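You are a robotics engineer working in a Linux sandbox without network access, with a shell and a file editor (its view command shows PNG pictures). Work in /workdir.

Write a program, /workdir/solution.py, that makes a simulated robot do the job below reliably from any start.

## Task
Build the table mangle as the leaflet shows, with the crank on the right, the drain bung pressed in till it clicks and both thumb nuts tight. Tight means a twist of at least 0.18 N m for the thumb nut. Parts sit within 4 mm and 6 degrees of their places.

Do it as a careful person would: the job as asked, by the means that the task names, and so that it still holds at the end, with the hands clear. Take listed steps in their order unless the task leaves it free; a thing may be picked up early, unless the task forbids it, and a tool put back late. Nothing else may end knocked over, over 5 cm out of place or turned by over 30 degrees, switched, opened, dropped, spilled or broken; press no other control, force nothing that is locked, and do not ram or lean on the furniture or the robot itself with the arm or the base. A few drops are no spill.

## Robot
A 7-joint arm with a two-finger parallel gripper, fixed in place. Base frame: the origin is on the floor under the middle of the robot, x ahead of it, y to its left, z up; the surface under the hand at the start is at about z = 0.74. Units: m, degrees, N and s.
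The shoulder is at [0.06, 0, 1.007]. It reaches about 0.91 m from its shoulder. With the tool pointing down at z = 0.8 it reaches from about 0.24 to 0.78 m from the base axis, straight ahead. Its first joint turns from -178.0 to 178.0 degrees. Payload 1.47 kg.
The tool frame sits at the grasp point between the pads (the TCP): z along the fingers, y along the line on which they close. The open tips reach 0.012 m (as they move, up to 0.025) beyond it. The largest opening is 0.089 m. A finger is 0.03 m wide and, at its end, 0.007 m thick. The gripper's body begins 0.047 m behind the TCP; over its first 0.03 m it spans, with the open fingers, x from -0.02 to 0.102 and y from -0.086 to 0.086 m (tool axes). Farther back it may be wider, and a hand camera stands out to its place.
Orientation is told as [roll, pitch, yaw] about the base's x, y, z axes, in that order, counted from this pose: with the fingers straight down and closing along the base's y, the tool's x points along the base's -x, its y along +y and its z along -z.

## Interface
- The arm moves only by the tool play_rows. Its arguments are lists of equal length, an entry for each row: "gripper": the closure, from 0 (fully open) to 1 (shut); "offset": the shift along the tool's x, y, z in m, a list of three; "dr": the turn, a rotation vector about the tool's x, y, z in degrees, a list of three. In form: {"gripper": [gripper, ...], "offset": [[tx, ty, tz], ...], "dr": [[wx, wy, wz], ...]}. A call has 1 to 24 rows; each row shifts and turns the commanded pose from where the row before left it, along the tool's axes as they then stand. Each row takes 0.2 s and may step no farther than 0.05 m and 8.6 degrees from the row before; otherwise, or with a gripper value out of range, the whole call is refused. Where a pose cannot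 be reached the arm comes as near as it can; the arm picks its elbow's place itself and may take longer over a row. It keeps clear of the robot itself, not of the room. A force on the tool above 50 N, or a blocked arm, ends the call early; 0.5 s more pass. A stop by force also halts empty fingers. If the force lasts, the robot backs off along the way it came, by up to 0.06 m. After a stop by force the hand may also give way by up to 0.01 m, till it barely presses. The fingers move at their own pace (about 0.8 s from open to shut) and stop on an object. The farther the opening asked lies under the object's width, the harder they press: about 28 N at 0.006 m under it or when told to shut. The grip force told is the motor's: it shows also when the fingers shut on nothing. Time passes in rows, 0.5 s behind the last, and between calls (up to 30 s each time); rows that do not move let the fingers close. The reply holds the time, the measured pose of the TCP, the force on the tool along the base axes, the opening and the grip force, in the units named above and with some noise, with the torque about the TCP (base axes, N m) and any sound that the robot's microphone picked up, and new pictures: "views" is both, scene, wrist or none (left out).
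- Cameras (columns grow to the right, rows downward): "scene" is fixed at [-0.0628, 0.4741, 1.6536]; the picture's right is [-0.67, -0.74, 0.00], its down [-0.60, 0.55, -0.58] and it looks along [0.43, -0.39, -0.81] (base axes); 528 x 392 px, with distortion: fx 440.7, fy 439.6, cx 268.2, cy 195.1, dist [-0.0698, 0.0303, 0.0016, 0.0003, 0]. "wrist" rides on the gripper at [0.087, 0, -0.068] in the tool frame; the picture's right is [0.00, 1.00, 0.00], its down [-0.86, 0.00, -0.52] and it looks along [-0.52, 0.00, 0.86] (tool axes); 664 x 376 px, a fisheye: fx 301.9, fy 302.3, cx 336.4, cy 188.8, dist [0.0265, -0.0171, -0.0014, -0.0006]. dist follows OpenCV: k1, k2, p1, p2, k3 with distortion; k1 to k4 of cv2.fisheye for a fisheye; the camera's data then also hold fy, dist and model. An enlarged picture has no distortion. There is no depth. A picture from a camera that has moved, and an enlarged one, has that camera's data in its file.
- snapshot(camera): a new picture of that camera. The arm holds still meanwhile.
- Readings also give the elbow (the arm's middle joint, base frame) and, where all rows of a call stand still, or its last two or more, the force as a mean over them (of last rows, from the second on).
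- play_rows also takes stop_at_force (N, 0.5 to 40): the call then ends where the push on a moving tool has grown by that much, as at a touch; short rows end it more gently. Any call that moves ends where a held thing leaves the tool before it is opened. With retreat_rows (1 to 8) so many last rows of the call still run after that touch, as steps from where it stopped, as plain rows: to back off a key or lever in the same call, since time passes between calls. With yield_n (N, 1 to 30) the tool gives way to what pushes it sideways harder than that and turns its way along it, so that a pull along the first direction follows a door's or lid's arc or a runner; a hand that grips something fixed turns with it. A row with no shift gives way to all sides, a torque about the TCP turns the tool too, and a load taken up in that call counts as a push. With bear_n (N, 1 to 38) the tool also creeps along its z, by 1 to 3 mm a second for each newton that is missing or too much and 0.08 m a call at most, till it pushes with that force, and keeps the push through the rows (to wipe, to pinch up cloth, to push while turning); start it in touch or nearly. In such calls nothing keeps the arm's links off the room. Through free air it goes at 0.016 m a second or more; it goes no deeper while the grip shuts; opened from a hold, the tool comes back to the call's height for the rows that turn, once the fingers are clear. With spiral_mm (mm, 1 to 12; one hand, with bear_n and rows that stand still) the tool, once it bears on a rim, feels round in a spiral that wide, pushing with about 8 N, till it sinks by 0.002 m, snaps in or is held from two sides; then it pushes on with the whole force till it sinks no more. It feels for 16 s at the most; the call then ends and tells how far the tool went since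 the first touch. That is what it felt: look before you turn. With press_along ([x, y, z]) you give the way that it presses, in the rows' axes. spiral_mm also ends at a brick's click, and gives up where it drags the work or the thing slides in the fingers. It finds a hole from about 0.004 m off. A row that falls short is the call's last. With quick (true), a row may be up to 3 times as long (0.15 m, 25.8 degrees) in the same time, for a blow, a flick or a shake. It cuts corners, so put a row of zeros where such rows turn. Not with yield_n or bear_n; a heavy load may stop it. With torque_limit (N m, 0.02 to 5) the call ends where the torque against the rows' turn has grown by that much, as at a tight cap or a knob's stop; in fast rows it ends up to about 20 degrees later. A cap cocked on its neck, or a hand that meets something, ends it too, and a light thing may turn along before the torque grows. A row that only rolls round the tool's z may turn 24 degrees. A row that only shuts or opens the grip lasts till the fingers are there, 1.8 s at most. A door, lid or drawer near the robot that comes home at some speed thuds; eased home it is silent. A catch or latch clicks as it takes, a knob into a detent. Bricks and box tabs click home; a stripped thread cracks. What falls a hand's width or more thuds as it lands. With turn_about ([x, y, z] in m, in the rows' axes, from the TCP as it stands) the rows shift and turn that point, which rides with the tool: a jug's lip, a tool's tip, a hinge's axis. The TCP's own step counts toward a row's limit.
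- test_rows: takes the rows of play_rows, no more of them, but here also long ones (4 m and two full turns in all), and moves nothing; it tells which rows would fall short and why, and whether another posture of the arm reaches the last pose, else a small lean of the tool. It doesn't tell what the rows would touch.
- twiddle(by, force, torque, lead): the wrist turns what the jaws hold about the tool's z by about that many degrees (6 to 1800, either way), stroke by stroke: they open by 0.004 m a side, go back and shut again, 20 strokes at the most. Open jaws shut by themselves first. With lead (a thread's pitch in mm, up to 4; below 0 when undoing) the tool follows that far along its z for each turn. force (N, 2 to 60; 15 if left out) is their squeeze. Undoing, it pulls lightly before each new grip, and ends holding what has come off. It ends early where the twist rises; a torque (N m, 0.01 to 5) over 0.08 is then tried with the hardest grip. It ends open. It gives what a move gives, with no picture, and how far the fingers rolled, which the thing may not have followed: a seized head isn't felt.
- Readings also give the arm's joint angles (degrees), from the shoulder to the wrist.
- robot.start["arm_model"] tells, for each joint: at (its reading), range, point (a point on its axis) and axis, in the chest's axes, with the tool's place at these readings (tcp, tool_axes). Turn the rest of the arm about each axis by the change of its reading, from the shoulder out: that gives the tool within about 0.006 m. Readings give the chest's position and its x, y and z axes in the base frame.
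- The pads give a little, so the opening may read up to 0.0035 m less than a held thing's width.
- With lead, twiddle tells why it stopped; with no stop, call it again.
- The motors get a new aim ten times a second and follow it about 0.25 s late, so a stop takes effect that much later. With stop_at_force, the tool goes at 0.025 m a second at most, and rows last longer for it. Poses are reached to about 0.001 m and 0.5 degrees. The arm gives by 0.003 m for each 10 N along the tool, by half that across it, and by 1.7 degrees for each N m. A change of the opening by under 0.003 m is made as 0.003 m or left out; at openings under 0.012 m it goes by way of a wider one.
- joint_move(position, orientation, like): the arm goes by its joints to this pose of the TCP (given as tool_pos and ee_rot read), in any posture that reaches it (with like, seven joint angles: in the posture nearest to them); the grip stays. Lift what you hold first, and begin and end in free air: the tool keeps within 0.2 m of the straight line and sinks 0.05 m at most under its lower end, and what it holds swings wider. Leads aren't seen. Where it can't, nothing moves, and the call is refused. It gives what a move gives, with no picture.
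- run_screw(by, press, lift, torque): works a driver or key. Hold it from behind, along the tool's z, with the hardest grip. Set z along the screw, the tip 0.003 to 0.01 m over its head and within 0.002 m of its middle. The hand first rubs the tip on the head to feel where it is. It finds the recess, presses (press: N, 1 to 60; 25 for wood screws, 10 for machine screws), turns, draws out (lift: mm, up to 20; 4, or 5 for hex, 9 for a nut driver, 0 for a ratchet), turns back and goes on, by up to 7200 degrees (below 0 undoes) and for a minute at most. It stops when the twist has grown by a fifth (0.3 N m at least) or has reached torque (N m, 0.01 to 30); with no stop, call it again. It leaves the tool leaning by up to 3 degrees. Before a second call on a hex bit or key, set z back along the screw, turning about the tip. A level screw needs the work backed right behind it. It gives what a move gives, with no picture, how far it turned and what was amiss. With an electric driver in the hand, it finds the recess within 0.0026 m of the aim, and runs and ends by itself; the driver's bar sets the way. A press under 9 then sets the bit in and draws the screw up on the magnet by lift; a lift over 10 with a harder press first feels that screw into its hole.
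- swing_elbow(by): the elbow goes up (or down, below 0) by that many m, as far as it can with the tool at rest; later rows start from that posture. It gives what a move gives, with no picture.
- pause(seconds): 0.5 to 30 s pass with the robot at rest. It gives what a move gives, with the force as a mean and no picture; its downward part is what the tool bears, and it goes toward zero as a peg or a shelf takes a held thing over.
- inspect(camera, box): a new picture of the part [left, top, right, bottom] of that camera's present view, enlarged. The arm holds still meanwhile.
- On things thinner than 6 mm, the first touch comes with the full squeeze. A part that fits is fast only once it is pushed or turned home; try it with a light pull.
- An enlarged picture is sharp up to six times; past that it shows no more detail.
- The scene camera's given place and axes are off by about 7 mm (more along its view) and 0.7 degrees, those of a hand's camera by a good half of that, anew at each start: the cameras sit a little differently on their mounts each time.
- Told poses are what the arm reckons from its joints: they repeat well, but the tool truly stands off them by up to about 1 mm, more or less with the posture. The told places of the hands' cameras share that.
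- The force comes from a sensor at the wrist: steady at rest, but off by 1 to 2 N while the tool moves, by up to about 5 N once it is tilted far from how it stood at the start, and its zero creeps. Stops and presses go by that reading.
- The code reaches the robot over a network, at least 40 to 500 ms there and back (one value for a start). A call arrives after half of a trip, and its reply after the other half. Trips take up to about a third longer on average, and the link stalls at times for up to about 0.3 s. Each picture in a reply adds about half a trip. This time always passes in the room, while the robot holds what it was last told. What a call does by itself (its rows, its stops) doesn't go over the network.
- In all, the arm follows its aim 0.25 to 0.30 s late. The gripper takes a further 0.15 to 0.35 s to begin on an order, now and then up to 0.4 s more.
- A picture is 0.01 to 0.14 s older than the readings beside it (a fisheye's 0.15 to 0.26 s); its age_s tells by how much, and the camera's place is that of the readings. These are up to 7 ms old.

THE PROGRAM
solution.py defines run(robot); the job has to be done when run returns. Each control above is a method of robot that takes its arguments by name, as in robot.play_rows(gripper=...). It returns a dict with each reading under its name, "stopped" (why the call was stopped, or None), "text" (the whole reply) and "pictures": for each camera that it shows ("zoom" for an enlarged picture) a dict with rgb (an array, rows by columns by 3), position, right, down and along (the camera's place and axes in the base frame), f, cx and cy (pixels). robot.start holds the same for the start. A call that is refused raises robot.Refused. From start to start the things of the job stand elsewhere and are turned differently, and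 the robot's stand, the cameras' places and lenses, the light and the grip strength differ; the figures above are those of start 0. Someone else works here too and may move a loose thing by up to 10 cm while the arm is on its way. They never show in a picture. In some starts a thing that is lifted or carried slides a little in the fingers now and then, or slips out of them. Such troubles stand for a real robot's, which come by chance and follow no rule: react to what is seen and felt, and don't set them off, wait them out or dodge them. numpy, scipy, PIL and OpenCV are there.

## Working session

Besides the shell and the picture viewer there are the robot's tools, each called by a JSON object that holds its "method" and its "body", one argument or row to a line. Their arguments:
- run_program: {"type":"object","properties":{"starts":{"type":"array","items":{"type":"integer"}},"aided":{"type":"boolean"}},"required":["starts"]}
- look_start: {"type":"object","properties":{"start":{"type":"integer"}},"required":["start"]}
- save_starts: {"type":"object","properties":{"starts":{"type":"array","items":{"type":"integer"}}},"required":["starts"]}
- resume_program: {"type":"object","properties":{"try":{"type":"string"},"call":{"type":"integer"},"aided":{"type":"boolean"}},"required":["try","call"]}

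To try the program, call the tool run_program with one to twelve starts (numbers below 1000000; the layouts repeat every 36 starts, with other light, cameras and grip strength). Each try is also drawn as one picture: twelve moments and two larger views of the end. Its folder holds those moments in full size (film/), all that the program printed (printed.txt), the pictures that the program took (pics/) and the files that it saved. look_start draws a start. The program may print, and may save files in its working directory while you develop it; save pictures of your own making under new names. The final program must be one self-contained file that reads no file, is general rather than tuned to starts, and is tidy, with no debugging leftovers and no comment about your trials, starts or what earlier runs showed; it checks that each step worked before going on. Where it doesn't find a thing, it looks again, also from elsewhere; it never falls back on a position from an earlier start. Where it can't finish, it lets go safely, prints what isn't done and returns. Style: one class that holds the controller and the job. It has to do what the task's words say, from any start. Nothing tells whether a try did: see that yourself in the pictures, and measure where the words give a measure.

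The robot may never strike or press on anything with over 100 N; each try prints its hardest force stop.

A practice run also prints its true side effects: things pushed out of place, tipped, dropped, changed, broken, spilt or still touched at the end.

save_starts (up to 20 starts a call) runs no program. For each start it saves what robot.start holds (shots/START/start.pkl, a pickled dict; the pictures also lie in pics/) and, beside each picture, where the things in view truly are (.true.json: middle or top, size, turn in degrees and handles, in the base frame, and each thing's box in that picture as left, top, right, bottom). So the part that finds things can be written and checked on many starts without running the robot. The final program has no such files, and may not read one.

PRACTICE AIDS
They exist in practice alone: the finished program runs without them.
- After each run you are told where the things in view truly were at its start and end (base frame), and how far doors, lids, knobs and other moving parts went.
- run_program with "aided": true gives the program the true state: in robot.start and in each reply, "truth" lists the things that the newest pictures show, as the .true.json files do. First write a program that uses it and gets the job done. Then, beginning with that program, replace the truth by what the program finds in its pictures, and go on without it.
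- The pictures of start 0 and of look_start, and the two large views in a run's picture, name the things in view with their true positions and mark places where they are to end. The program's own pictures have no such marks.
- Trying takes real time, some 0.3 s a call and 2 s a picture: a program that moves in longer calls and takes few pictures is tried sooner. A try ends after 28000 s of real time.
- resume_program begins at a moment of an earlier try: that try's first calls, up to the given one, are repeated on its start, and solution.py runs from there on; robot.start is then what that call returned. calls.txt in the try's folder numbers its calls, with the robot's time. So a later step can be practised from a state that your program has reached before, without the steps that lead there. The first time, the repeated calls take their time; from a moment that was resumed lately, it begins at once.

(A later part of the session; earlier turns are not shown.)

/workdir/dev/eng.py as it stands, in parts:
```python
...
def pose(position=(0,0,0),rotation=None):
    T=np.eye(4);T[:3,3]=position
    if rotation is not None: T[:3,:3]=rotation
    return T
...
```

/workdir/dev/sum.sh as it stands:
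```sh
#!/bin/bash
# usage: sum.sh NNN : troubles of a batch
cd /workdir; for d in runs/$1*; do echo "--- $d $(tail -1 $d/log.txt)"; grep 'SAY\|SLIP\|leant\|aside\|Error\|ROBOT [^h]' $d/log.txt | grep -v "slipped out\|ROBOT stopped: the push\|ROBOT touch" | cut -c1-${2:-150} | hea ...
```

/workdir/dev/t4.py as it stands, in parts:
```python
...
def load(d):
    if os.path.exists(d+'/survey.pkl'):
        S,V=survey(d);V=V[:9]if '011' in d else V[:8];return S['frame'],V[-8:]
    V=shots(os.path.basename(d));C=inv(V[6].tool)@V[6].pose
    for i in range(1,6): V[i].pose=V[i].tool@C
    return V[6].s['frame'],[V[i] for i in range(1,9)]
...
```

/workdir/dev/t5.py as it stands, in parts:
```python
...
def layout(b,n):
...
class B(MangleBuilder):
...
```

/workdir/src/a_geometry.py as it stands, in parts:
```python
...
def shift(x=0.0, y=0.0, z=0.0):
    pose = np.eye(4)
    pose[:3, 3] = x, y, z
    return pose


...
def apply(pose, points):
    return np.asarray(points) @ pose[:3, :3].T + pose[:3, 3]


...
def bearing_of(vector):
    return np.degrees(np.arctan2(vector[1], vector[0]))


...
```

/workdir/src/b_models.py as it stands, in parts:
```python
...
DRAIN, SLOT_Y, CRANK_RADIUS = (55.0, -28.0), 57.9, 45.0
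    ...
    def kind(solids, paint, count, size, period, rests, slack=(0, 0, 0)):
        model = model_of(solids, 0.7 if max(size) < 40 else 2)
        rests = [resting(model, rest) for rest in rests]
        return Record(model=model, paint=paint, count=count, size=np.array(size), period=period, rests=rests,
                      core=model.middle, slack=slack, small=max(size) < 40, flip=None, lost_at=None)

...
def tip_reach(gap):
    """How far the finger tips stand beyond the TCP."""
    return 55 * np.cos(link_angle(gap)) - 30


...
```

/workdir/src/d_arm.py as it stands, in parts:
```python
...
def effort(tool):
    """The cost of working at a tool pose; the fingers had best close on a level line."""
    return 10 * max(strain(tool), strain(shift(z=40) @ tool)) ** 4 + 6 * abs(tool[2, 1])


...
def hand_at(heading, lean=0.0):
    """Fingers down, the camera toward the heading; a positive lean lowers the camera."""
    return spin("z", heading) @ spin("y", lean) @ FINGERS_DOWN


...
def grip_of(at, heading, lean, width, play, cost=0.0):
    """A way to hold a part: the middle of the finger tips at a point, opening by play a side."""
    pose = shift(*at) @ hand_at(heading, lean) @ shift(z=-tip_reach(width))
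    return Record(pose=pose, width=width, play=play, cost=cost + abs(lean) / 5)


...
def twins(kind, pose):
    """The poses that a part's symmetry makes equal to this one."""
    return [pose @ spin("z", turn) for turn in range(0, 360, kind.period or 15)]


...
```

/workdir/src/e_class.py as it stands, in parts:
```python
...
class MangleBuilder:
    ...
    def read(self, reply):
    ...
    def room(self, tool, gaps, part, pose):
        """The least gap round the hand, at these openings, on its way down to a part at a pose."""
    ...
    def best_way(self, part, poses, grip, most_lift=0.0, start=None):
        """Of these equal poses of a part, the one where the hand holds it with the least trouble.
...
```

{"method": "run_program", "body": {
  "starts": [22,24,25,26,27,29,30,31]
}}

```text
start 22: the program ran to its end; ended at 711 s after 323 calls; force stops 7, the hardest at 67 N; side effects: none; picture: runs/031_start22/film.png
truly, at the start (base frame, m): drip pan middle [0.113, 0.566, 0.759], turned -45.0 degrees; crank roller middle [0.488, 0.175, 0.771], turned 45.0 degrees; plain roller middle [0.212, 0.636, 0.776], turned 45.0 degrees; bronze bearing middle [0.497, 0.309, 0.762], turned 158.0 degrees; pressure block middle [0.571, 0.291, 0.765], turned -55.0 degrees; pressure spring middle [0.524, 0.349, 0.76], turned -127.0 degrees; bronze bearing middle [0.633, 0.332, 0.762], turned 44.0 degrees; pressure block middle [0.64, 0.173, 0.765], turned -45.0 degrees; pressure spring middle [0.549, 0.255, 0.76], turned -136.0 degrees; top bar middle [0.265, 0.697, 0.763], turned -45.0 degrees; splash guard middle [0.675, 0.336, 0.779], turned -45.0 degrees; thumb nut middle [0.662, 0.283, 0.757], turned 54.0 degrees; thumb nut middle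 [0.689, 0.223, 0.757], turned -45.0 degrees; drain bung middle [0.275, 0.362, 0.757], turned -121.0 degrees; mangle frame middle [0.378, 0.42, 0.846], turned -45.0 degrees; mangle board middle [0.389, 0.431, 0.751], turned -45.0 degrees
truly, at the end (base frame, m): drip pan middle [0.376, 0.419, 0.773], turned -44.0 degrees; crank roller middle [0.489, 0.176, 0.77], turned 45.0 degrees; plain roller middle [0.212, 0.637, 0.776], turned 45.0 degrees; bronze bearing middle [0.497, 0.31, 0.762], turned 158.0 degrees; pressure block middle [0.572, 0.292, 0.765], turned -55.0 degrees; pressure spring middle [0.524, 0.349, 0.76], turned -127.0 degrees; bronze bearing middle [0.633, 0.332, 0.762], turned 44.0 degrees; pressure block middle [0.64, 0.174, 0.765], turned -45.0 degrees; pressure spring middle [0.55, 0.256, 0.76], turned -136.0 degrees; top bar middle [0.265, 0.697, 0.763], turned -45.0 degrees; splash guard middle [0.676, 0.337, 0.779], turned -45.0 degrees; thumb nut middle [0.662, 0.284, 0.757], turned 54.0 degrees; thumb nut middle [0.69, 0.223, 0.757], turned -45.0 degrees; drain bung middle [0.395, 0.36, 0.778], turned -22.0 degrees; mangle frame middle [0.378, 0.421, 0.846], turned -45.0 degrees; mangle board middle [0.389, 0.432, 0.751], turned -45.0 degrees
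Stopped: a step went wrong too often. Not done: the drain bung, the left bearing, the right bearing, the crank roller, the plain roller, the left pressure block, the right pressure block, the left spring, the right spring, the top bar, the left thumb nut, the right thumb nut, the splash guard.

start 24: the program ran to its end; ended at 2229 s after 952 calls; force stops 4, the hardest at 77 N; side effects: none; picture: runs/031_start24/film.png
truly, at the start (base frame, m): drip pan middle [0.089, 0.567, 0.759], turned 137.0 degrees; crank roller middle [0.488, 0.175, 0.771], turned 45.0 degrees; plain roller middle [0.212, 0.636, 0.776], turned 45.0 degrees; bronze bearing middle [0.491, 0.286, 0.762], turned -150.0 degrees; pressure block middle [0.597, 0.216, 0.765], turned -45.0 degrees; pressure spring middle [0.602, 0.425, 0.76], turned -56.0 degrees; bronze bearing middle [0.552, 0.25, 0.762], turned -15.0 degrees; pressure block middle [0.64, 0.173, 0.765], turned -45.0 degrees; pressure spring middle [0.605, 0.308, 0.76], turned -45.0 degrees; top bar middle [0.265, 0.697, 0.763], turned -45.0 degrees; splash guard middle [0.675, 0.336, 0.779], turned -45.0 degrees; thumb nut middle [0.663, 0.288, 0.757], turned 93.0 degrees; thumb nut middle [0.674, 0.22, 0.757], turned -72.0 degrees; drain bung middle [0.168, 0.424, 0.757], turned 116.0 degrees; mangle frame middle [0.378, 0.42, 0.846], turned -45.0 degrees; mangle board middle [0.389, 0.431, 0.751], turned -45.0 degrees
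truly, at the end (base frame, m): drip pan middle [0.374, 0.419, 0.773], turned -46.0 degrees; crank roller middle [0.393, 0.4, 0.803], turned -135.0 degrees; plain roller middle [0.399, 0.564, 0.778], turned 78.0 degrees; bronze bearing middle [0.45, 0.343, 0.812], turned -45.0 degrees; pressure block middle [0.598, 0.216, 0.765], turned -45.0 degrees; pressure spring middle [0.602, 0.426, 0.76], turned -56.0 degrees; bronze bearing middle [0.301, 0.492, 0.812], turned -45.0 degrees; pressure block middle [0.64, 0.174, 0.765], turned -45.0 degrees; pressure spring middle [0.605, 0.308, 0.76], turned -45.0 degrees; top bar middle [0.263, 0.699, 0.772], turned -45.0 degrees; splash guard middle [0.677, 0.338, 0.779], turned -45.0 degrees; thumb nut middle [0.663, 0.288, 0.757], turned 93.0 degrees; thumb nut middle [0.674, 0.22, 0.757], turned -72.0 degrees; drain bung middle [0.393, 0.36, 0.776], turned -80.0 degrees; mangle frame middle [0.378, 0.421, 0.846], turned -45.0 degrees; mangle board middle [0.389, 0.432, 0.751], turned -45.0 degrees
Stopped: a step went wrong too often. Not done: the plain roller, the left pressure block, the right pressure block, the left spring, the right spring, the top bar, the left thumb nut, the right thumb nut, the splash guard.

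start 25: the program ran to its end; ended at 1526 s after 634 calls; force stops 0; side effects: none; picture: runs/031_start25/film.png
truly, at the start (base frame, m): drip pan middle [0.495, -0.042, 0.759], turned -135.0 degrees; crank roller middle [0.104, -0.418, 0.771], turned -45.0 degrees; plain roller middle [0.566, -0.141, 0.776], turned -45.0 degrees; bronze bearing middle [0.246, -0.454, 0.762], turned 101.0 degrees; pressure block middle [0.141, -0.5, 0.765], turned -157.0 degrees; pressure spring middle [0.334, -0.503, 0.76], turned 159.0 degrees; bronze bearing middle [0.194, -0.52, 0.762], turned 163.0 degrees; pressure block middle [0.104, -0.544, 0.765], turned -162.0 degrees; pressure spring middle [0.254, -0.534, 0.76], turned -156.0 degrees; top bar middle [0.626, -0.194, 0.763], turned -135.0 degrees; splash guard middle [0.265, -0.605, 0.779], turned -135.0 degrees; thumb nut middle [0.211, -0.602, 0.757], turned 98.0 degrees; thumb nut middle [0.14, -0.61, 0.757], turned -35.0 degrees; drain bung middle [0.351, -0.133, 0.757], turned 18.0 degrees; mangle frame middle [0.349, -0.307, 0.846], turned -135.0 degrees; mangle board middle [0.361, -0.318, 0.751], turned -135.0 degrees
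truly, at the end (base frame, m): drip pan middle [0.346, -0.305, 0.773], turned -134.0 degrees; crank roller middle [0.326, -0.321, 0.803], turned 135.0 degrees; plain roller middle [0.346, -0.305, 0.861], turned -45.0 degrees; bronze bearing middle [0.421, -0.23, 0.812], turned -135.0 degrees; pressure block middle [0.421, -0.23, 0.889], turned -135.0 degrees; pressure spring middle [0.421, -0.229, 0.907], turned -129.0 degrees; bronze bearing middle [0.272, -0.378, 0.812], turned -135.0 degrees; pressure block middle [0.273, -0.378, 0.889], turned -135.0 degrees; top bar middle [0.347, -0.304, 0.926], turned -135.0 degrees; splash guard middle [0.265, -0.605, 0.779], turned -135.0 degrees; thumb nut middle [0.406, -0.215, 0.946], turned 98.0 degrees; thumb nut middle [0.377, -0.395, 0.757], turned 154.0 degrees; drain bung middle [0.288, -0.325, 0.776], turned 1.0 degrees; mangle frame middle [0.349, -0.307, 0.846], turned -135.0 degrees; mangle board middle [0.361, -0.318, 0.751], turned -135.0 degrees; mangle leaflet middle [0.534, -0.491, 0.883], turned -135.0 degrees
Stopped: a step went wrong too often. Not done: the right thumb nut, the splash guard.

start 26: the program ran to its end; ended at 696 s after 339 calls; force stops 5, the hardest at 57 N; side effects: none; picture: runs/031_start26/film.png
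truly, at the start (base frame, m): drip pan middle [0.113, 0.566, 0.759], turned -45.0 degrees; crank roller middle [0.488, 0.175, 0.771], turned 45.0 degrees; plain roller middle [0.212, 0.636, 0.776], turned 45.0 degrees; bronze bearing middle [0.493, 0.311, 0.762], turned -30.0 degrees; pressure block middle [0.574, 0.198, 0.765], turned 86.0 degrees; pressure spring middle [0.59, 0.423, 0.76], turned -93.0 degrees; bronze bearing middle [0.541, 0.26, 0.762], turned 77.0 degrees; pressure block middle [0.631, 0.154, 0.765], turned -73.0 degrees; pressure spring middle [0.578, 0.303, 0.76], turned 166.0 degrees; top bar middle [0.265, 0.697, 0.763], turned -45.0 degrees; splash guard middle [0.675, 0.336, 0.779], turned -45.0 degrees; thumb nut middle [0.647, 0.265, 0.757], turned -45.0 degrees; thumb nut middle [0.689, 0.223, 0.757], turned -45.0 degrees; drain bung middle [0.262, 0.356, 0.757], turned -103.0 degrees
truly, at the end (base frame, m): drip pan middle [0.375, 0.418, 0.773], turned -46.0 degrees; crank roller middle [0.489, 0.176, 0.77], turned 45.0 degrees; plain roller middle [0.212, 0.637, 0.776], turned 45.0 degrees; bronze bearing middle [0.493, 0.311, 0.762], turned -30.0 degrees; pressure block middle [0.574, 0.199, 0.765], turned 86.0 degrees; pressure spring middle [0.59, 0.423, 0.76], turned -93.0 degrees; bronze bearing middle [0.541, 0.26, 0.762], turned 77.0 degrees; pressure block middle [0.632, 0.154, 0.765], turned -73.0 degrees; pressure spring middle [0.578, 0.304, 0.76], turned 166.0 degrees; top bar middle [0.265, 0.697, 0.763], turned -45.0 degrees; splash guard middle [0.676, 0.337, 0.779], turned -45.0 degrees; thumb nut middle [0.647, 0.266, 0.757], turned -45.0 degrees; thumb nut middle [0.69, 0.223, 0.757], turned -45.0 degrees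; drain bung middle [0.393, 0.359, 0.778], turned -154.0 degrees; mangle frame middle [0.378, 0.42, 0.846], turned -45.0 degrees; mangle board middle [0.389, 0.432, 0.751], turned -45.0 degrees
Stopped: a step went wrong too often. Not done: the drain bung, the left bearing, the right bearing, the crank roller, the plain roller, the left pressure block, the right pressure block, the left spring, the right spring, the top bar, the left thumb nut, the right thumb nut, the splash guard.

start 27: the program ran to its end; ended at 1103 s after 515 calls; force stops 0; side effects: none; picture: runs/031_start27/film.png
truly, at the start (base frame, m): drip pan middle [0.042, 0.495, 0.759], turned -45.0 degrees; crank roller middle [0.418, 0.104, 0.771], turned 45.0 degrees; plain roller middle [0.141, 0.566, 0.776], turned 45.0 degrees; bronze bearing middle [0.423, 0.199, 0.762], turned -42.0 degrees; pressure block middle [0.527, 0.145, 0.765], turned -45.0 degrees; pressure spring middle [0.549, 0.068, 0.76], turned 34.0 degrees; bronze bearing middle [0.484, 0.187, 0.762], turned -45.0 degrees; pressure block middle [0.569, 0.103, 0.765], turned -45.0 degrees; pressure spring middle [0.503, 0.248, 0.76], turned 98.0 degrees; top bar middle [0.194, 0.626, 0.763], turned -45.0 degrees; splash guard middle [0.605, 0.265, 0.779], turned -45.0 degrees; thumb nut middle [0.576, 0.195, 0.757], turned -45.0 degrees; thumb nut middle [0.629, 0.17, 0.757], turned -83.0 degrees; drain bung middle [0.144, 0.335, 0.757], turned -158.0 degrees; mangle frame middle [0.307, 0.349, 0.846], turned -45.0 degrees; mangle board middle [0.318, 0.361, 0.751], turned -45.0 degrees
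truly, at the end (base frame, m): drip pan middle [0.305, 0.347, 0.773], turned -45.0 degrees; crank roller middle [0.321, 0.328, 0.803], turned -135.0 degrees; plain roller middle [0.305, 0.345, 0.861], turned 45.0 degrees; bronze bearing middle [0.378, 0.272, 0.812], turned -45.0 degrees; pressure block middle [0.378, 0.273, 0.889], turned 135.0 degrees; pressure spring middle [0.378, 0.273, 0.907], turned -15.0 degrees; bronze bearing middle [0.23, 0.421, 0.812], turned -45.0 degrees; pressure block middle [0.23, 0.421, 0.889], turned -45.0 degrees; pressure spring middle [0.229, 0.422, 0.907], turned 169.0 degrees; top bar middle [0.305, 0.346, 0.926], turned -45.0 degrees; splash guard middle [0.346, 0.387, 0.793], turned -45.0 degrees; thumb nut middle [0.215, 0.406, 0.946], turned -38.0 degrees; thumb nut middle [0.393, 0.287, 0.946], turned -98.0 degrees; drain bung middle [0.325, 0.288, 0.776], turned 65.0 degrees; mangle frame middle [0.307, 0.349, 0.846], turned -45.0 degrees; mangle board middle [0.318, 0.361, 0.751], turned -45.0 degrees
The mangle is built.

start 29: the program ran to its end; ended at 1273 s after 656 calls; force stops 0; side effects: none; picture: runs/031_start29/film.png
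truly, at the start (base frame, m): drip pan middle [0.113, 0.495, 0.759], turned -45.0 degrees; crank roller middle [0.488, 0.104, 0.771], turned 45.0 degrees; plain roller middle [0.212, 0.566, 0.776], turned 45.0 degrees; bronze bearing middle [0.518, 0.211, 0.762], turned -127.0 degrees; pressure block middle [0.619, 0.145, 0.765], turned 17.0 degrees; pressure spring middle [0.585, 0.276, 0.76], turned -148.0 degrees; bronze bearing middle [0.554, 0.164, 0.762], turned -40.0 degrees; pressure block middle [0.64, 0.103, 0.765], turned -45.0 degrees; pressure spring middle [0.605, 0.237, 0.76], turned -45.0 degrees; top bar middle [0.265, 0.626, 0.763], turned -45.0 degrees; splash guard middle [0.675, 0.265, 0.779], turned -45.0 degrees; thumb nut middle [0.647, 0.195, 0.757], turned -45.0 degrees; thumb nut middle [0.689, 0.152, 0.757], turned -45.0 degrees; drain bung middle [0.236, 0.325, 0.757], turned -120.0 degrees; mangle frame middle [0.378, 0.349, 0.846], turned -45.0 degrees; mangle board middle [0.389, 0.361, 0.751], turned -45.0 degrees
truly, at the end (base frame, m): drip pan middle [0.376, 0.346, 0.773], turned -44.0 degrees; crank roller middle [0.391, 0.327, 0.803], turned -135.0 degrees; plain roller middle [0.376, 0.346, 0.862], turned 45.0 degrees; bronze bearing middle [0.449, 0.272, 0.812], turned -45.0 degrees; pressure block middle [0.301, 0.421, 0.889], turned -45.0 degrees; bronze bearing middle [0.301, 0.421, 0.812], turned -45.0 degrees; pressure block middle [0.449, 0.273, 0.889], turned -45.0 degrees; top bar middle [0.375, 0.347, 0.926], turned -45.0 degrees; splash guard middle [0.416, 0.392, 0.807], turned -43.0 degrees; thumb nut middle [0.286, 0.406, 0.946], turned -48.0 degrees; thumb nut middle [0.464, 0.287, 0.946], turned -43.0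 degrees; drain bung middle [0.396, 0.288, 0.776], turned 63.0 degrees; mangle frame middle [0.378, 0.349, 0.846], turned -45.0 degrees; mangle board middle [0.389, 0.361, 0.751], turned -45.0 degrees
Stopped: a step went wrong too often. Not done: the splash guard.

start 30: the program ran to its end; ended at 848 s after 497 calls; force stops 0; side effects: none; picture: runs/031_start30/film.png
truly, at the start (base frame, m): drip pan middle [0.38, 0.42, 0.759], turned -90.0 degrees; crank roller middle [0.369, -0.122, 0.771], turned 0.0 degrees; plain roller middle [0.5, 0.4, 0.776], turned -7.0 degrees; bronze bearing middle [0.584, -0.025, 0.762], turned -4.0 degrees; pressure block middle [0.475, -0.17, 0.765], turned -90.0 degrees; pressure spring middle [0.502, -0.072, 0.76], turned -162.0 degrees; bronze bearing middle [0.452, -0.086, 0.762], turned -28.0 degrees; pressure block middle [0.505, -0.239, 0.765], turned 10.0 degrees; pressure spring middle [0.547, -0.129, 0.76], turned -73.0 degrees; top bar middle [0.58, 0.405, 0.763], turned -90.0 degrees; splash guard middle [0.615, -0.14, 0.779], turned -90.0 degrees; thumb nut middle [0.545, -0.17, 0.757], turned -90.0 degrees; thumb nut middle [0.574, -0.237, 0.757], turned 146.0 degrees; drain bung middle [0.33, 0.243, 0.757], turned -150.0 degrees; mangle frame middle [0.464, 0.13, 0.846], turned -90.0 degrees; mangle board middle [0.48, 0.13, 0.751], turned -90.0 degrees
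truly, at the end (base frame, m): drip pan middle [0.461, 0.129, 0.775], turned -93.0 degrees; crank roller middle [0.369, -0.122, 0.77], turned 0.0 degrees; plain roller middle [0.5, 0.4, 0.776], turned 0.0 degrees; bronze bearing middle [0.584, -0.025, 0.762], turned -4.0 degrees; pressure block middle [0.475, -0.17, 0.765], turned -90.0 degrees; pressure spring middle [0.502, -0.072, 0.76], turned -162.0 degrees; bronze bearing middle [0.452, -0.086, 0.762], turned -28.0 degrees; pressure block middle [0.505, -0.239, 0.765], turned 10.0 degrees; pressure spring middle [0.547, -0.129, 0.76], turned -73.0 degrees; top bar middle [0.58, 0.405, 0.763], turned -90.0 degrees; splash guard middle [0.615, -0.14, 0.779], turned -90.0 degrees; thumb nut middle [0.545, -0.17, 0.757], turned -90.0 degrees; thumb nut middle [0.574, -0.237, 0.757], turned 146.0 degrees; drain bung middle [0.432, 0.092, 0.776], turned -52.0 degrees; mangle frame middle [0.464, 0.13, 0.846], turned -90.0 degrees; mangle board middle [0.48, 0.13, 0.751], turned -90.0 degrees
Stopped: a step went wrong too often. Not done: the drain bung, the left bearing, the right bearing, the crank roller, the plain roller, the left pressure block, the right pressure block, the left spring, the right spring, the top bar, the left thumb nut, the right thumb nut, the splash guard.

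start 31: the program ran to its end; ended at 1383 s after 639 calls; force stops 0; side effects: none; picture: runs/031_start31/film.png
truly, at the start (base frame, m): drip pan middle [0.41, 0.291, 0.759], turned 86.0 degrees; crank roller middle [0.419, -0.272, 0.771], turned 0.0 degrees; plain roller middle [0.55, 0.25, 0.776], turned 0.0 degrees; bronze bearing middle [0.525, -0.2, 0.762], turned -90.0 degrees; pressure block middle [0.54, -0.326, 0.765], turned -106.0 degrees; pressure spring middle [0.571, -0.18, 0.76], turned -50.0 degrees; bronze bearing middle [0.525, -0.26, 0.762], turned -90.0 degrees; pressure block middle [0.49, -0.367, 0.765], turned -180.0 degrees; pressure spring middle [0.577, -0.256, 0.76], turned -163.0 degrees; top bar middle [0.63, 0.255, 0.763], turned -90.0 degrees; splash guard middle [0.665, -0.29, 0.779], turned -90.0 degrees; thumb nut middle [0.628, -0.257, 0.757], turned 154.0 degrees; thumb nut middle [0.622, -0.371, 0.757], turned -72.0 degrees; drain bung middle [0.389, 0.033, 0.757], turned 173.0 degrees; mangle frame middle [0.514, -0.02, 0.846], turned -90.0 degrees; mangle board middle [0.53, -0.02, 0.751], turned -90.0 degrees
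truly, at the end (base frame, m): drip pan middle [0.51, -0.022, 0.773], turned -90.0 degrees; crank roller middle [0.51, -0.046, 0.803], turned 180.0 degrees; plain roller middle [0.51, -0.021, 0.862], turned -180.0 degrees; bronze bearing middle [0.51, -0.126, 0.812], turned -90.0 degrees; pressure block middle [0.51, 0.085, 0.889], turned -90.0 degrees; pressure spring middle [0.571, -0.238, 0.756], turned 129.0 degrees; bronze bearing middle [0.51, 0.085, 0.812], turned 90.0 degrees; pressure block middle [0.51, -0.125, 0.889], turned -90.0 degrees; pressure spring middle [0.595, -0.258, 0.756], turned -99.0 degrees; top bar middle [0.629, 0.255, 0.763], turned -88.0 degrees; splash guard middle [0.665, -0.29, 0.779], turned -90.0 degrees; thumb nut middle [0.628, -0.257, 0.757], turned 154.0 degrees; thumb nut middle [0.622, -0.371, 0.757], turned -72.0 degrees; drain bung middle [0.482, -0.077, 0.776], turned 41.0 degrees; mangle frame middle [0.514, -0.02, 0.846], turned -90.0 degrees; mangle board middle [0.53, -0.02, 0.751], turned -90.0 degrees
Stopped: a step went wrong too often. Not done: the left spring, the right spring, the top bar, the left thumb nut, the right thumb nut, the splash guard.
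```

```bash
cd /workdir; dev/sum.sh 031 140 16
```

```text
--- runs/031_start22   711 mem 339 cpu 41
  177    ROBOT stopped in row 16: the force on the tool passed its limit at 67 N (the readings are from after the stop); the commanded pose 
  186 SAY Trouble: the bung has not clicked home. pic 19 call 87
  216    ROBOT stopped in row 10: the force on the tool passed its limit at 52 N (the readings are from after the stop); the commanded pose 
  229 SAY Trouble: the bung has not clicked home. pic 21 call 106
  262    ROBOT stopped in row 16: the force on the tool passed its limit at 50 N (the readings are from after the stop); the commanded pose 
  276 SAY Trouble: the bung has not clicked home. pic 23 call 125
  310    ROBOT stopped in row 8: the force on the tool passed its limit at 53 N (the readings are from after the stop); the commanded pose i
  319 SAY Trouble: the bung has not clicked home. pic 25 call 144
  351    ROBOT stopped in row 7: the force on the tool passed its limit at 52 N (the readings are from after the stop); the commanded pose i
  360 SAY Trouble: the bung has not clicked home. pic 27 call 162
  419   move aside [-58.2 1.5 27.2 | -66.8 -72.2 -65.5] -> [-139.3 -107.7 8.5 | 27.0 -87.0 27.0] grip [27.5 1.1 13.0 | -61.0 -80.9 80.9] 3.5
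  506   SLIP bung after 9.0 s, 189 mm [-118.0 -72.9 168.5 | -1.5 -37.2 97.3] call 228
  652    ROBOT stopped in row 4: the force on the tool passed its limit at 53 N (the readings are from after the stop); the commanded pose i
  661 SAY Trouble: the bung has not clicked home. pic 62 call 300
  694    ROBOT stopped in row 5: the force on the tool passed its limit at 53 N (the readings are from after the stop); the commanded pose i
  703 SAY Trouble: the bung has not clicked home. pic 64 call 319
--- runs/031_start24  2229 mem 339 cpu 169
  121   move aside [-155.2 -153.8 8.1 | -55.4 77.1 55.4] -> [-47.3 127.6 8.5 | 121.3 12.1 -121.3] grip [-21.0 0.0 13.0 | 127.3 -0.0 127.3] 0
  210   SLIP bung after 9.0 s, 170 mm [-23.4 94.2 142.8 | -2.1 -77.7 37.5] call 94
  307    ROBOT stopped in row 4: the held thing left the tool; the commanded pose is now the measured one [-19.2 92.2 93.5 | 162.9 50.2 -39.
  307   SLIP bung after 3.2 s, 68 mm [-34.1 84.4 56.7 | 4.5 -5.3 33.4] call 136
  444    ROBOT stopped in row 11: the force on the tool passed its limit at 54 N (the readings are from after the stop); the commanded pose 
  457 SAY Trouble: the bung has not clicked home. pic 54 call 201
  495    ROBOT stopped in row 5: the force on the tool passed its limit at 52 N (the readings are from after the stop); the commanded pose i
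  504 SAY Trouble: the bung has not clicked home. pic 56 call 221
  542    ROBOT stopped in row 8: the force on the tool passed its limit at 53 N (the readings are from after the stop); the commanded pose i
  551 SAY Trouble: the bung has not clicked home. pic 58 call 241
  612   move aside [17.9 30.0 26.1 | 0.2 -90.0 0.2] -> [-137.8 -110.5 8.5 | 15.9 -89.0 15.9] grip [20.8 -11.0 13.0 | -69.3 -69.3 69.3] 4.2s
  798 SAY Trouble: the bung has not clicked home. pic 84 call 355
  834    ROBOT stopped in row 12: the force on the tool passed its limit at 77 N (the readings are from after the stop); the commanded pose 
  847 SAY Trouble: the bung has not clicked home. pic 86 call 375
  907   move aside [31.2 30.9 26.5 | -0.5 -90.0 -0.5] -> [-137.7 -110.7 8.5 | 15.2 -89.1 15.2] grip [20.8 -11.0 13.0 | -69.3 -69.3 69.3] 4.7
 1085   SLIP bearing after 12.9 s, 303 mm [22.7 110.3 55.7 | -0.0 0.1 0.3] call 481
--- runs/031_start25  1526 mem 339 cpu 360
  100   move aside [-129.7 -130.0 8.1 | -49.4 79.8 49.4] -> [-77.0 125.8 8.5 | 125.5 3.9 -125.5] grip [-21.0 0.0 13.0 | 0.0 90.0 -0.0] 0.8s
  183   SLIP bung after 7.1 s, 147 mm [-55.8 101.2 143.6 | -5.5 -81.9 24.1] call 90
  262 SAY Trouble: the fingers missed the bung. pic 34 call 128
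  628   SLIP block after 6.6 s, 89 mm [297.4 25.9 55.7 | 0.1 -0.1 -20.1] call 307
  742   move aside [359.1 -10.7 13.3 | 6.7 89.8 -6.7] -> [330.0 5.0 0.0 | -0.0 0.0 131.5] grip [-19.1 -0.0 30.6 | -159.7 -0.0 -83.1] 1.1s
  817   SLIP block after 8.3 s, 307 mm [150.4 0.7 229.8 | -0.1 0.2 -9.7] call 394
  902   move aside [301.3 -12.0 13.2 | 8.8 89.7 -8.8] -> [300.0 35.0 0.0 | -0.0 0.0 148.8] grip [-19.1 -0.0 30.6 | -159.7 -0.0 -83.1] 0.7s
 1143   SLIP nut after 10.0 s, 426 mm [-6.1 111.7 142.5 | 0.3 0.0 0.2] call 544
 1240 SAY Trouble: the hand has no room to take the nut. pic 133 call 588
 1277 SAY Trouble: the hand has no room to take the nut. pic 134 call 594
 1314 SAY Trouble: the hand has no room to take the nut. pic 135 call 600
 1349 SAY Trouble: the hand has no room to take the nut. pic 136 call 606
 1384 SAY Trouble: the hand has no room to take the nut. pic 137 call 612
 1420 SAY Trouble: the hand has no room to take the nut. pic 138 call 618
 1456 SAY Trouble: the hand has no room to take the nut. pic 139 call 624
 1493 SAY Trouble: the hand has no room to take the nut. pic 140 call 630
--- runs/031_start26   696 mem 339 cpu 53
  144 SAY Trouble: the bung is not in its place. pic 19 call 75
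  199   move aside [60.4 -30.0 16.5 | -8.5 -20.8 -43.8] -> [60.0 -115.0 0.0 | -0.0 0.0 95.7] grip [-0.0 -0.0 43.0 | 127.3 127.3 0.0] 13.1s
  279   SLIP bung after 6.9 s, 182 mm [60.8 -100.7 175.4 | 1.5 -0.6 152.7] call 140
  350   move aside [61.5 -102.6 8.6 | -53.2 78.1 53.2] -> [-42.9 123.1 8.5 | -6.7 89.8 6.7] grip [-20.8 0.0 9.5 | 0.0 82.0 -0.0] 1.7s
  464    ROBOT stopped in row 6: the force on the tool passed its limit at 51 N (the readings are from after the stop); the commanded pose i
  472 SAY Trouble: the bung has not clicked home. pic 61 call 236
  506    ROBOT stopped in row 6: the force on the tool passed its limit at 52 N (the readings are from after the stop); the commanded pose i
  515 SAY Trouble: the bung has not clicked home. pic 63 call 256
  548    ROBOT stopped in row 6: the force on the tool passed its limit at 53 N (the readings are from after the stop); the commanded pose i
  556 SAY Trouble: the bung has not clicked home. pic 65 call 275
  598 SAY Trouble: the bung has not clicked home. pic 67 call 293
  634    ROBOT stopped in row 17: the force on the tool passed its limit at 57 N (the readings are from after the stop); the commanded pose 
  642 SAY Trouble: the bung has not clicked home. pic 69 call 313
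  680    ROBOT stopped in row 8: the force on the tool passed its limit at 52 N (the readings are from after the stop); the commanded pose i
  689 SAY Trouble: the bung has not clicked home. pic 71 call 335
  689 SAY Stopped: a step went wrong too often. Not done: the drain bung, the left bearing, the right bearing, the crank roller, the plain r
--- runs/031_start27  1102 mem 339 cpu 231
  101   move aside [-92.5 -127.0 8.1 | -114.7 23.3 114.7] -> [-77.0 124.3 8.5 | -125.8 3.3 125.8] grip [-21.0 -0.0 13.0 | -127.3 -0.0 -127.3
  424   SLIP block after 6.5 s, 68 mm [277.2 30.0 55.6 | 0.0 0.0 -0.0] call 220
  506   move aside [360.3 15.1 0.5 | 0.0 0.0 0.7] -> [270.0 -25.0 0.0 | -0.0 0.0 100.7] grip [1.8 0.0 48.3 | 174.7 -0.0 -43.5] 3.5s
  526 SAY Trouble: the fingers missed the block. pic 56 call 253
  611   move aside [359.7 14.4 -0.2 | -0.0 -0.0 -179.9] -> [270.0 -25.0 0.0 | -0.0 -0.0 -39.9] grip [1.8 -0.0 48.3 | -174.7 -0.0 43.5] 3.9s
  634 SAY Trouble: the fingers missed the block. pic 66 call 287
  765   move aside [292.8 36.0 15.7 | 33.6 107.5 107.5] -> [46.4 123.6 15.4 | 67.0 -72.7 -72.7] grip [0.0 20.8 10.5 | 69.3 -69.3 69.3] 1.3s
 1093 SAY The mangle is built. pic 112 call 510
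--- runs/031_start29  1273 mem 339 cpu 92
   76   SLIP pan after 10.1 s, 493 mm [-30.3 133.8 54.9 | 0.1 -0.2 0.1] call 38
  186   SLIP bung after 7.0 s, 165 mm [-48.6 -95.7 163.9 | 2.6 -81.8 32.3] call 98
  300 SAY Trouble: the bung has not clicked home. pic 41 call 154
  353   SLIP bearing after 11.1 s, 453 mm [-146.1 108.8 55.5 | -0.2 -0.2 0.2] call 185
  929 SAY Trouble: the guard is not in its place. pic 103 call 491
  979 SAY Trouble: the hand has no room to take the guard. pic 112 call 513
 1028 SAY Trouble: the hand has no room to take the guard. pic 121 call 536
 1077 SAY Trouble: the hand has no room to take the guard. pic 130 call 559
 1122 SAY Trouble: the hand has no room to take the guard. pic 139 call 582
 1166 SAY Trouble: the hand has no room to take the guard. pic 148 call 605
 1215 SAY Trouble: the hand has no room to take the guard. pic 157 call 628
 1264 SAY Trouble: the hand has no room to take the guard. pic 166 call 651
 1264 SAY Stopped: a step went wrong too often. Not done: the splash guard. pic 166 call 651
--- runs/031_start30   848 mem 339 cpu 38
  174 SAY Trouble: the bung does not go in. pic 22 call 102
  223   SLIP bung after 6.4 s, 123 mm [-62.7 -97.2 103.1 | 12.9 -74.7 55.1] call 132
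  361 SAY Trouble: the bung has not clicked home. pic 44 call 202
  399 SAY Trouble: the bung has not clicked home. pic 46 call 220
  510 SAY Trouble: the bung does not go in. pic 63 call 286
  614 SAY Trouble: the bung does not go in. pic 73 call 351
  702 SAY Trouble: the bung does not go in. pic 83 call 408
  815 SAY Trouble: the bung does not go in. pic 93 call 480
  815 SAY Stopped: a step went wrong too often. Not done: the drain bung, the left bearing, the right bearing, the crank roller, the plain r
--- runs/031_start31  1383 mem 339 cpu 255
  175   SLIP bearing after 12.1 s, 681 mm [-111.4 17.6 224.5 | 0.2 0.2 0.1] call 94
  323   move aside [159.6 60.9 -0.4 | 0.0 0.0 -3.2] -> [240.0 -25.0 -0.9 | -0.0 0.0 156.8] grip [-0.0 -0.0 31.9 | -180.0 0.0 -0.0] 1.5s
  376   SLIP crank roller after 6.8 s, 239 mm [244.3 -1.1 205.6 | -20.1 -0.2 -0.0] call 194
  468 SAY Trouble: the crank roller is not in its place. pic 53 call 237
  767 SAY Trouble: the fingers missed the spring. pic 89 call 385
  851 SAY Trouble: the spring is not where it was. pic 102 call 416
  901 SAY Trouble: the fingers missed the spring. pic 108 call 441
  995 SAY Trouble: the fingers missed the spring. pic 121 call 479
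 1091 SAY Trouble: the fingers missed the spring. pic 134 call 518
 1186 SAY Trouble: the fingers missed the spring. pic 147 call 556
 1283 SAY Trouble: the fingers missed the spring. pic 160 call 596
 1374 SAY Trouble: the fingers missed the spring. pic 173 call 634
 1374 SAY Stopped: a step went wrong too often. Not done: the left spring, the right spring, the top bar, the left thumb nut, the right thum
```

```bash
cd /workdir; grep -A14 "seat bung" runs/031_start22/log.txt | head -34 | cut -c1-330
```

```text
  152   seat bung pic 18 merit 1.12 sup 0.83 n 233 off 1.7 [54.6 -29.5 12.9 | -0.4 0.0 -0.6]
  169    sink 20.4 left 17.2 F [-1.1 -0.6  3.7] 
  173    sink 23.2 left 23.2 F [-0.6 -1.7  5.1] 
  177    ROBOT stopped in row 16: the force on the tool passed its limit at 67 N (the readings are from after the stop); the commanded pose is now the measured one [56.1 -7.3 69.9 | -82.0 143.3 12.5] [11.4, 18.0, 36.6, 129.2, -43.5, 27.9, -111.9]
  177    sink 23.2 left 23.6 F [-1.   0.   4.4] 
  186    frame 0.79 599 [0.0 0.1 0.1 | 0.0 0.0 -0.0]
  186   seat bung pic 19 merit 1.08 sup 0.82 n 233 off 0.9 [54.0 -28.6 13.0 | -0.2 -0.1 0.0]
  186 SAY Trouble: the bung has not clicked home. pic 19 call 87
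  199    frame 0.83 595 [-0.2 -0.0 0.0 | 0.0 0.0 0.0]
  199   seat bung pic 20 merit 1.07 sup 0.82 n 233 off 0.8 [54.0 -28.5 12.9 | -0.2 -0.0 0.0]
  213    sink 20.9 left 0.0 F [-4.3 -6.4 25.3] 
  216    ROBOT stopped in row 10: the force on the tool passed its limit at 52 N (the readings are from after the stop); the commanded pose is now the measured one [58.3 -14.4 69.5 | -82.8 144.6 12.0] [42.9, 13.4, 4.6, 131.8, -22.5, 23.1, -127.6]
  216    sink 22.0 left 23.1 F [-0.4 -0.6  2.9] 
  220    sink 23.1 left 0.0 F [-5.5 -9.2 37.4] 
  229    frame 0.82 599 [0.2 0.1 -0.1 | 0.0 0.0 0.0]
  229   seat bung pic 21 merit 1.10 sup 0.83 n 233 off 0.7 [53.9 -28.4 12.9 | -0.2 -0.0 0.1]
  229 SAY Trouble: the bung has not clicked home. pic 21 call 106
  241    frame 0.82 597 [-0.3 -0.0 0.1 | 0.0 0.0 0.0]
  241   seat bung pic 22 merit 1.07 sup 0.82 n 233 off 0.7 [53.9 -28.4 12.9 | -0.3 -0.0 -0.1]
  258    sink 21.3 left 17.0 F [-0.4 -0.8  2.8] 
  262    ROBOT stopped in row 16: the force on the tool passed its limit at 50 N (the readings are from after the stop); the commanded pose is now the measured one [59.4 -10.8 69.8 | -81.7 144.3 12.5] [41.9, 13.7, 5.5, 131.5, -25.0, 22.7, -124.9]
  262    sink 23.0 left 23.4 F [-2.1 -2.2  4. ] 
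  267    sink 23.4 left 22.9 F [-1.4  0.5  2.2] 
  276    frame 0.84 602 [0.3 0.2 -0.1 | 0.0 0.0 0.0]
  276   seat bung pic 23 merit 1.10 sup 0.84 n 233 off 1.6 [53.7 -29.2 12.9 | -0.2 -0.1 -1.3]
  276 SAY Trouble: the bung has not clicked home. pic 23 call 125
  287    frame 0.83 597 [0.3 -0.1 0.1 | 0.0 0.0 0.0]
  287   seat bung pic 24 merit 1.04 sup 0.79 n 233 off 1.6 [53.7 -29.3 13.0 | -0.2 -0.0 -0.7]
  304    sink 21.3 left 17.0 F [-0.5 -0.8  2.9] 
  308    sink 23.0 left 0.0 F [-4.1 -8.7 37. ] 
  310    ROBOT stopped in row 8: the force on the tool passed its limit at 53 N (the readings are from after the stop); the commanded pose is now the measured one [61.0 -8.6 69.1 | -79.3 142.6 13.6] [44.5, 13.8, 2.5, 132.1, -31.0, 20.8, -118.5]
  310    sink 22.4 left 22.7 F [-2.6 -2.2  4. ] 
  319    frame 0.84 602 [-0.2 0.1 0.0 | 0.0 0.0 0.1]
  319   seat bung pic 25 merit 1.12 sup 0.85 n 233 off 1.2 [53.2 -28.1 12.9 | -0.2 -0.1 -0.6]
```

```bash
cd /workdir; cat > /tmp/t.py <<'E'
import sys; sys.argv=['x','[]']
exec(open('/workdir/dev/t5.py').read())
FLIP=0
for n in (0,4,22,24,25,27,29,30,31,2,7,11,15,19):
    class R: start=pickle.load(open(f'/workdir/shots/{n}/start.pkl','rb'))
    b=B(R);layout(b,n)
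    pan=[p for p in b.parts if p.kind.name=='pan'][0];pan.pose=b.frame@shift(z=13.3)
    bung=[p for p in b.parts if p.kind.name=='bung'][0];bung.pose=pan.pose@shift(*DRAIN,2)
    out=[]
    for lean,x in ((0,0),(0,8),(0,-8),(4,-15),(-4,15),(8,-15),(-8,15),(15,-15),(-15,15)):
        push=grip_of((0,0,26),0,lean,0,0);push.pose=push.pose@shift(x=x)
        way=b.best_way(bung,twins(bung.kind,bung.pose),push)
        if way.cost<np.inf:
            T=way.pose@push.pose
            out.append('%d/%d:%.1f h%d r%.1f'%(lean,x,way.cost,bearing_of((inv(b.frame)@T)[:3,0]),b.room(T,(0,),bung,bung.pose)))
    print(n,apply(inv(b.frame),[0,0,0])[:2].round(),' | '.join(out))
E
python3 /tmp/t.py
```

```text
0 [  30. -410.] 0/8:6.2 h150 r1.3 | 0/-8:4.0 h-15 r2.0 | -4/15:5.6 h150 r1.4 | 8/-15:5.3 h150 r1.5 | -8/15:8.1 h0 r1.0 | 15/-15:5.3 h135 r1.5
4 [  11. -489.] 0/8:6.2 h150 r1.3 | 0/-8:4.0 h-15 r2.0 | -4/15:5.6 h150 r1.4 | 8/-15:5.3 h150 r1.5 | -8/15:8.1 h0 r1.0 | 15/-15:5.3 h135 r1.5
22 [  30. -560.] 0/8:6.2 h150 r1.3 | 0/-8:4.0 h-14 r2.0 | -4/15:5.6 h150 r1.4 | 8/-15:5.3 h150 r1.5 | -8/15:8.1 h0 r1.0 | 15/-15:2.9 h-120 r4.0
24 [  30. -560.] 0/8:6.2 h150 r1.3 | 0/-8:4.0 h-14 r2.0 | -4/15:5.6 h150 r1.4 | 8/-15:5.3 h150 r1.5 | -8/15:8.1 h0 r1.0 | 15/-15:2.9 h-120 r4.0
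25 [  30. -460.] 0/8:6.2 h150 r1.3 | 0/-8:4.0 h-15 r2.0 | -4/15:5.6 h150 r1.4 | 8/-15:5.3 h150 r1.5 | -8/15:8.1 h0 r1.0 | 15/-15:5.3 h135 r1.5
27 [  30. -460.] 0/8:6.2 h150 r1.3 | 0/-8:4.0 h-14 r2.0 | -4/15:5.6 h150 r1.4 | 8/-15:5.3 h150 r1.5 | -8/15:8.1 h0 r1.0 | 15/-15:4.8 h-120 r4.0
29 [ -21. -510.] 0/8:6.2 h150 r1.3 | 0/-8:4.0 h-14 r2.0 | -4/15:5.6 h150 r1.4 | 8/-15:5.3 h150 r1.5 | -8/15:8.1 h0 r1.0 | 15/-15:5.0 h-120 r4.0
30 [ 130. -460.] 0/8:6.2 h150 r1.3 | 0/-8:4.0 h-15 r2.0 | -4/15:5.6 h150 r1.4 | 8/-15:5.3 h150 r1.5 | -8/15:8.1 h0 r1.0 | 15/-15:3.3 h-120 r4.0
31 [ -20. -510.] 0/8:6.2 h150 r1.3 | 0/-8:4.0 h-15 r2.0 | -4/15:5.6 h150 r1.4 | 8/-15:5.3 h150 r1.5 | -8/15:8.1 h0 r1.0 | 15/-15:5.3 h135 r1.5
2 [  30. -510.] 0/8:6.2 h150 r1.3 | 0/-8:4.0 h-15 r2.0 | -4/15:5.6 h150 r1.4 | 8/-15:5.3 h150 r1.5 | -8/15:8.1 h0 r1.0 | 15/-15:5.3 h135 r1.5
7 [  30. -460.] 0/8:6.2 h150 r1.3 | 0/-8:4.0 h-15 r2.0 | -4/15:5.6 h150 r1.4 | 8/-15:5.3 h150 r1.5 | -8/15:8.1 h0 r1.0 | 15/-15:5.3 h135 r1.5
11 [ -50. -522.] 0/8:6.2 h150 r1.3 | 0/-8:4.0 h-15 r2.0 | -4/15:5.6 h150 r1.4 | 8/-15:5.3 h150 r1.5 | -8/15:8.1 h0 r1.0 | 15/-15:5.3 h135 r1.5
15 [ -21. -510.] 0/8:6.2 h150 r1.3 | 0/-8:4.0 h-14 r2.0 | -4/15:5.6 h150 r1.4 | 8/-15:5.3 h150 r1.5 | -8/15:8.1 h0 r1.0 | 15/-15:5.0 h-120 r4.0
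19 [ -70. -460.] 0/8:6.2 h150 r1.3 | 0/-8:4.0 h-15 r2.0 | -4/15:5.6 h150 r1.4 | 8/-15:5.3 h150 r1.5 | -8/15:8.1 h0 r1.0 | 15/-15:5.3 h135 r1.5
```

```bash
cd /workdir; cat > /tmp/t.py <<'E'
import sys; sys.argv=['x','[]']
exec(open('/workdir/dev/t5.py').read())
FLIP=0
for n in (22,):
    class R: start=pickle.load(open(f'/workdir/shots/{n}/start.pkl','rb'))
    b=B(R);layout(b,n)
    pan=[p for p in b.parts if p.kind.name=='pan'][0];pan.pose=b.frame@shift(z=13.3)
    bung=[p for p in b.parts if p.kind.name=='bung'][0];bung.pose=pan.pose@shift(*DRAIN,2)
    for lean,x,y in ((0,0,0),(0,-8,0),(0,-11,0),(0,8,0),(0,11,0),(0,-8,3),(0,-8,-3),(0,8,3),(0,8,-3)):
        out=[]
        for h in range(-180,180,5):
            T=bung.pose@shift(z=26)@hand_at(h,lean)@shift(x,y,-tip_reach(0))
            r=b.room(T,(0,),bung,bung.pose)
            if r>1: out.append('%d:%.1f(%.0f)'%(h,r,effort(T)))
        print(lean,x,y,*out)
E
python3 /tmp/t.py; grep -B3 -A8 "seat bung" runs/031_start30/log.txt | head -60 | cut -c1-200
```

```text
0 0 0 25:1.1(0)
0 -8 0 -25:1.8(0) -15:2.0(0) -10:1.5(0)
0 -11 0 -30:3.2(0) -25:1.8(0) -20:1.5(0) -15:4.0(0) -10:1.1(0)
0 8 0 -130:1.5(2) -125:2.6(3) 145:3.5(0) 150:1.3(0)
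0 11 0 -130:1.5(1) -125:4.5(2) -120:2.6(4) 140:3.3(0) 145:3.5(0) 150:1.3(0)
0 -8 3 -25:3.7(0) -20:2.6(0) -15:2.9(0) -10:3.7(0)
0 -8 -3 -15:1.4(0)
0 8 3 -135:1.3(1) -130:3.4(1) -125:2.6(2) 145:1.5(0)
0 8 -3 -125:2.0(3) 145:3.6(0) 150:3.9(0) 155:1.3(0)
  223   FORGET bung [-62.7 -97.2 103.1 | 12.9 -74.7 55.1] pic 26 merit 0.76 firm 0.75
  223 SAY Trouble: the bung slipped out of the fingers. pic 26 call 132
  235    frame 0.79 908 [-1.1 1.1 0.0 | 0.0 0.0 -0.1]
  235   seat bung pic 27 merit 0.05 sup 0.21 n 235 off 4.3 [57.6 -31.1 13.0 | 0.3 -0.1 -1.2]
  252     match bung 0.60 sup 0.86 n 832 [-91.9 -121.5 8.8 | 34.8 -85.0 34.8] pics [28, 29, 30, 31]
  252     match bung 0.91 sup 0.79 n 53 [520.8 186.6 18.8 | -155.0 -53.9 -43.5] pics [28, 29, 30, 31]
  252   stock () {'fallen': True} ['bung[520.8 186.6 18.8 | -155.0 -53.9 -43.5]'] missing [] 5.9s
  269   FORGET bung [520.8 186.6 18.8 | -155.0 -53.9 -43.5] pic 34 merit 0.81 firm 0.75
  283   stock () {} ['bung[-112.1 -141.5 8.4 | -34.2 85.2 34.2]'] missing [] 0.4s
  290   ends pic 39 [-91.7 -121.6 8.4 | 101.4 41.1 -101.4]
  290   plan cost 24.1 lift 2.2 take [-91.7 -121.6 8.4 | 34.5 -85.1 34.5] grip [20.6 0.0 34.5 | 172.6 0.0 -51.1] 0.3s
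  307    sink 18.0 left 0.0 F [ 0.3 -0.8  0.3] 
--
  331    sink 5.0 left 0.0 F [0.8 0.2 2.8] [54.6 -28.2 15.7 | -0.7 0.0 120.0]
  331    carried 21.3 s 287 mm top 31
  337    frame 0.78 580 [-1.0 0.9 -0.3 | 0.0 0.0 -0.0]
  337   seat bung pic 43 merit 0.95 sup 0.84 n 218 off 4.1 [56.1 -31.7 13.8 | 0.2 -0.1 -1.0]
  349    sink 21.5 left 16.1 F [0.3 0.7 4. ] 
  352    sink 22.1 left 22.4 F [-0.6  0.5  5.9] 
  355    sink 22.4 left 21.3 F [-0.4  1.1  3.9] 
  361    frame 0.80 1013 [-0.1 0.4 0.0 | 0.0 0.0 -0.1]
  361   seat bung pic 44 merit 1.14 sup 0.88 n 235 off 2.7 [56.3 -30.2 13.2 | 0.1 -0.1 -0.6]
  361 SAY Trouble: the bung has not clicked home. pic 44 call 202
  370    frame 0.78 1013 [-0.0 -0.2 0.1 | 0.0 0.0 -0.0]
  370   seat bung pic 45 merit 1.10 sup 0.85 n 235 off 2.7 [56.3 -30.2 13.2 | 0.1 -0.1 -0.5]
  384    sink 21.0 left 16.1 F [-1.4  0.1  4.8] 
  388    sink 22.1 left 22.0 F [0.5 0.4 3.9] 
  392    sink 22.0 left 0.0 F [10.1  1.6  3.1] 
  399    frame 0.73 1020 [0.2 0.1 0.0 | 0.0 0.0 -0.0]
  399   seat bung pic 46 merit 0.06 sup 0.27 n 235 off 3.8 [54.6 -31.7 13.1 | -0.1 0.1 0.5]
  399 SAY Trouble: the bung has not clicked home. pic 46 call 220
  408    frame 0.72 1017 [-0.4 -0.3 0.0 | 0.0 0.0 -0.0]
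  408   seat bung pic 47 merit 0.09 sup 0.37 n 232 off 5.6 [54.9 -33.5 13.4 | 0.1 -0.5 -0.1]
  425     match bung 0.76 sup 0.77 n 702 [47.3 -38.9 28.9 | -41.4 -82.9 -41.4] pics [48, 49, 50, 51]
  425   stock () {'fallen': True} ['bung[47.3 -38.9 28.9 | -41.4 -82.9 -41.4]'] missing [] 3.2s
  440   FORGET bung [47.3 -38.9 28.9 | -41.4 -82.9 -41.4] pic 54 merit 0.71 firm 0.75
  440     match bung 0.89 sup 0.81 n 754 [47.3 -38.7 29.7 | -40.9 -83.1 -40.9] pics [52, 53, 54]
  451   ends pic 56 [47.4 -38.8 29.6 | -40.8 -83.1 -40.8]
  451   plan cost 26.1 lift 2.2 take [47.4 -38.8 29.6 | -50.6 -76.0 -29.2] grip [20.6 0.0 34.5 | 172.6 0.0 -51.1] 0.3s
  460    sink 18.3 left 0.0 F [ 1.4 -0.2  4.8] 
  463   picked pic 57 merit 0.93 firm 0.79 moved [-0.1 0.0 1.0 | 0.0 -0.0 -0.0] gap 16.8 F [0.7 0.5 0.7] grip 22.3
```

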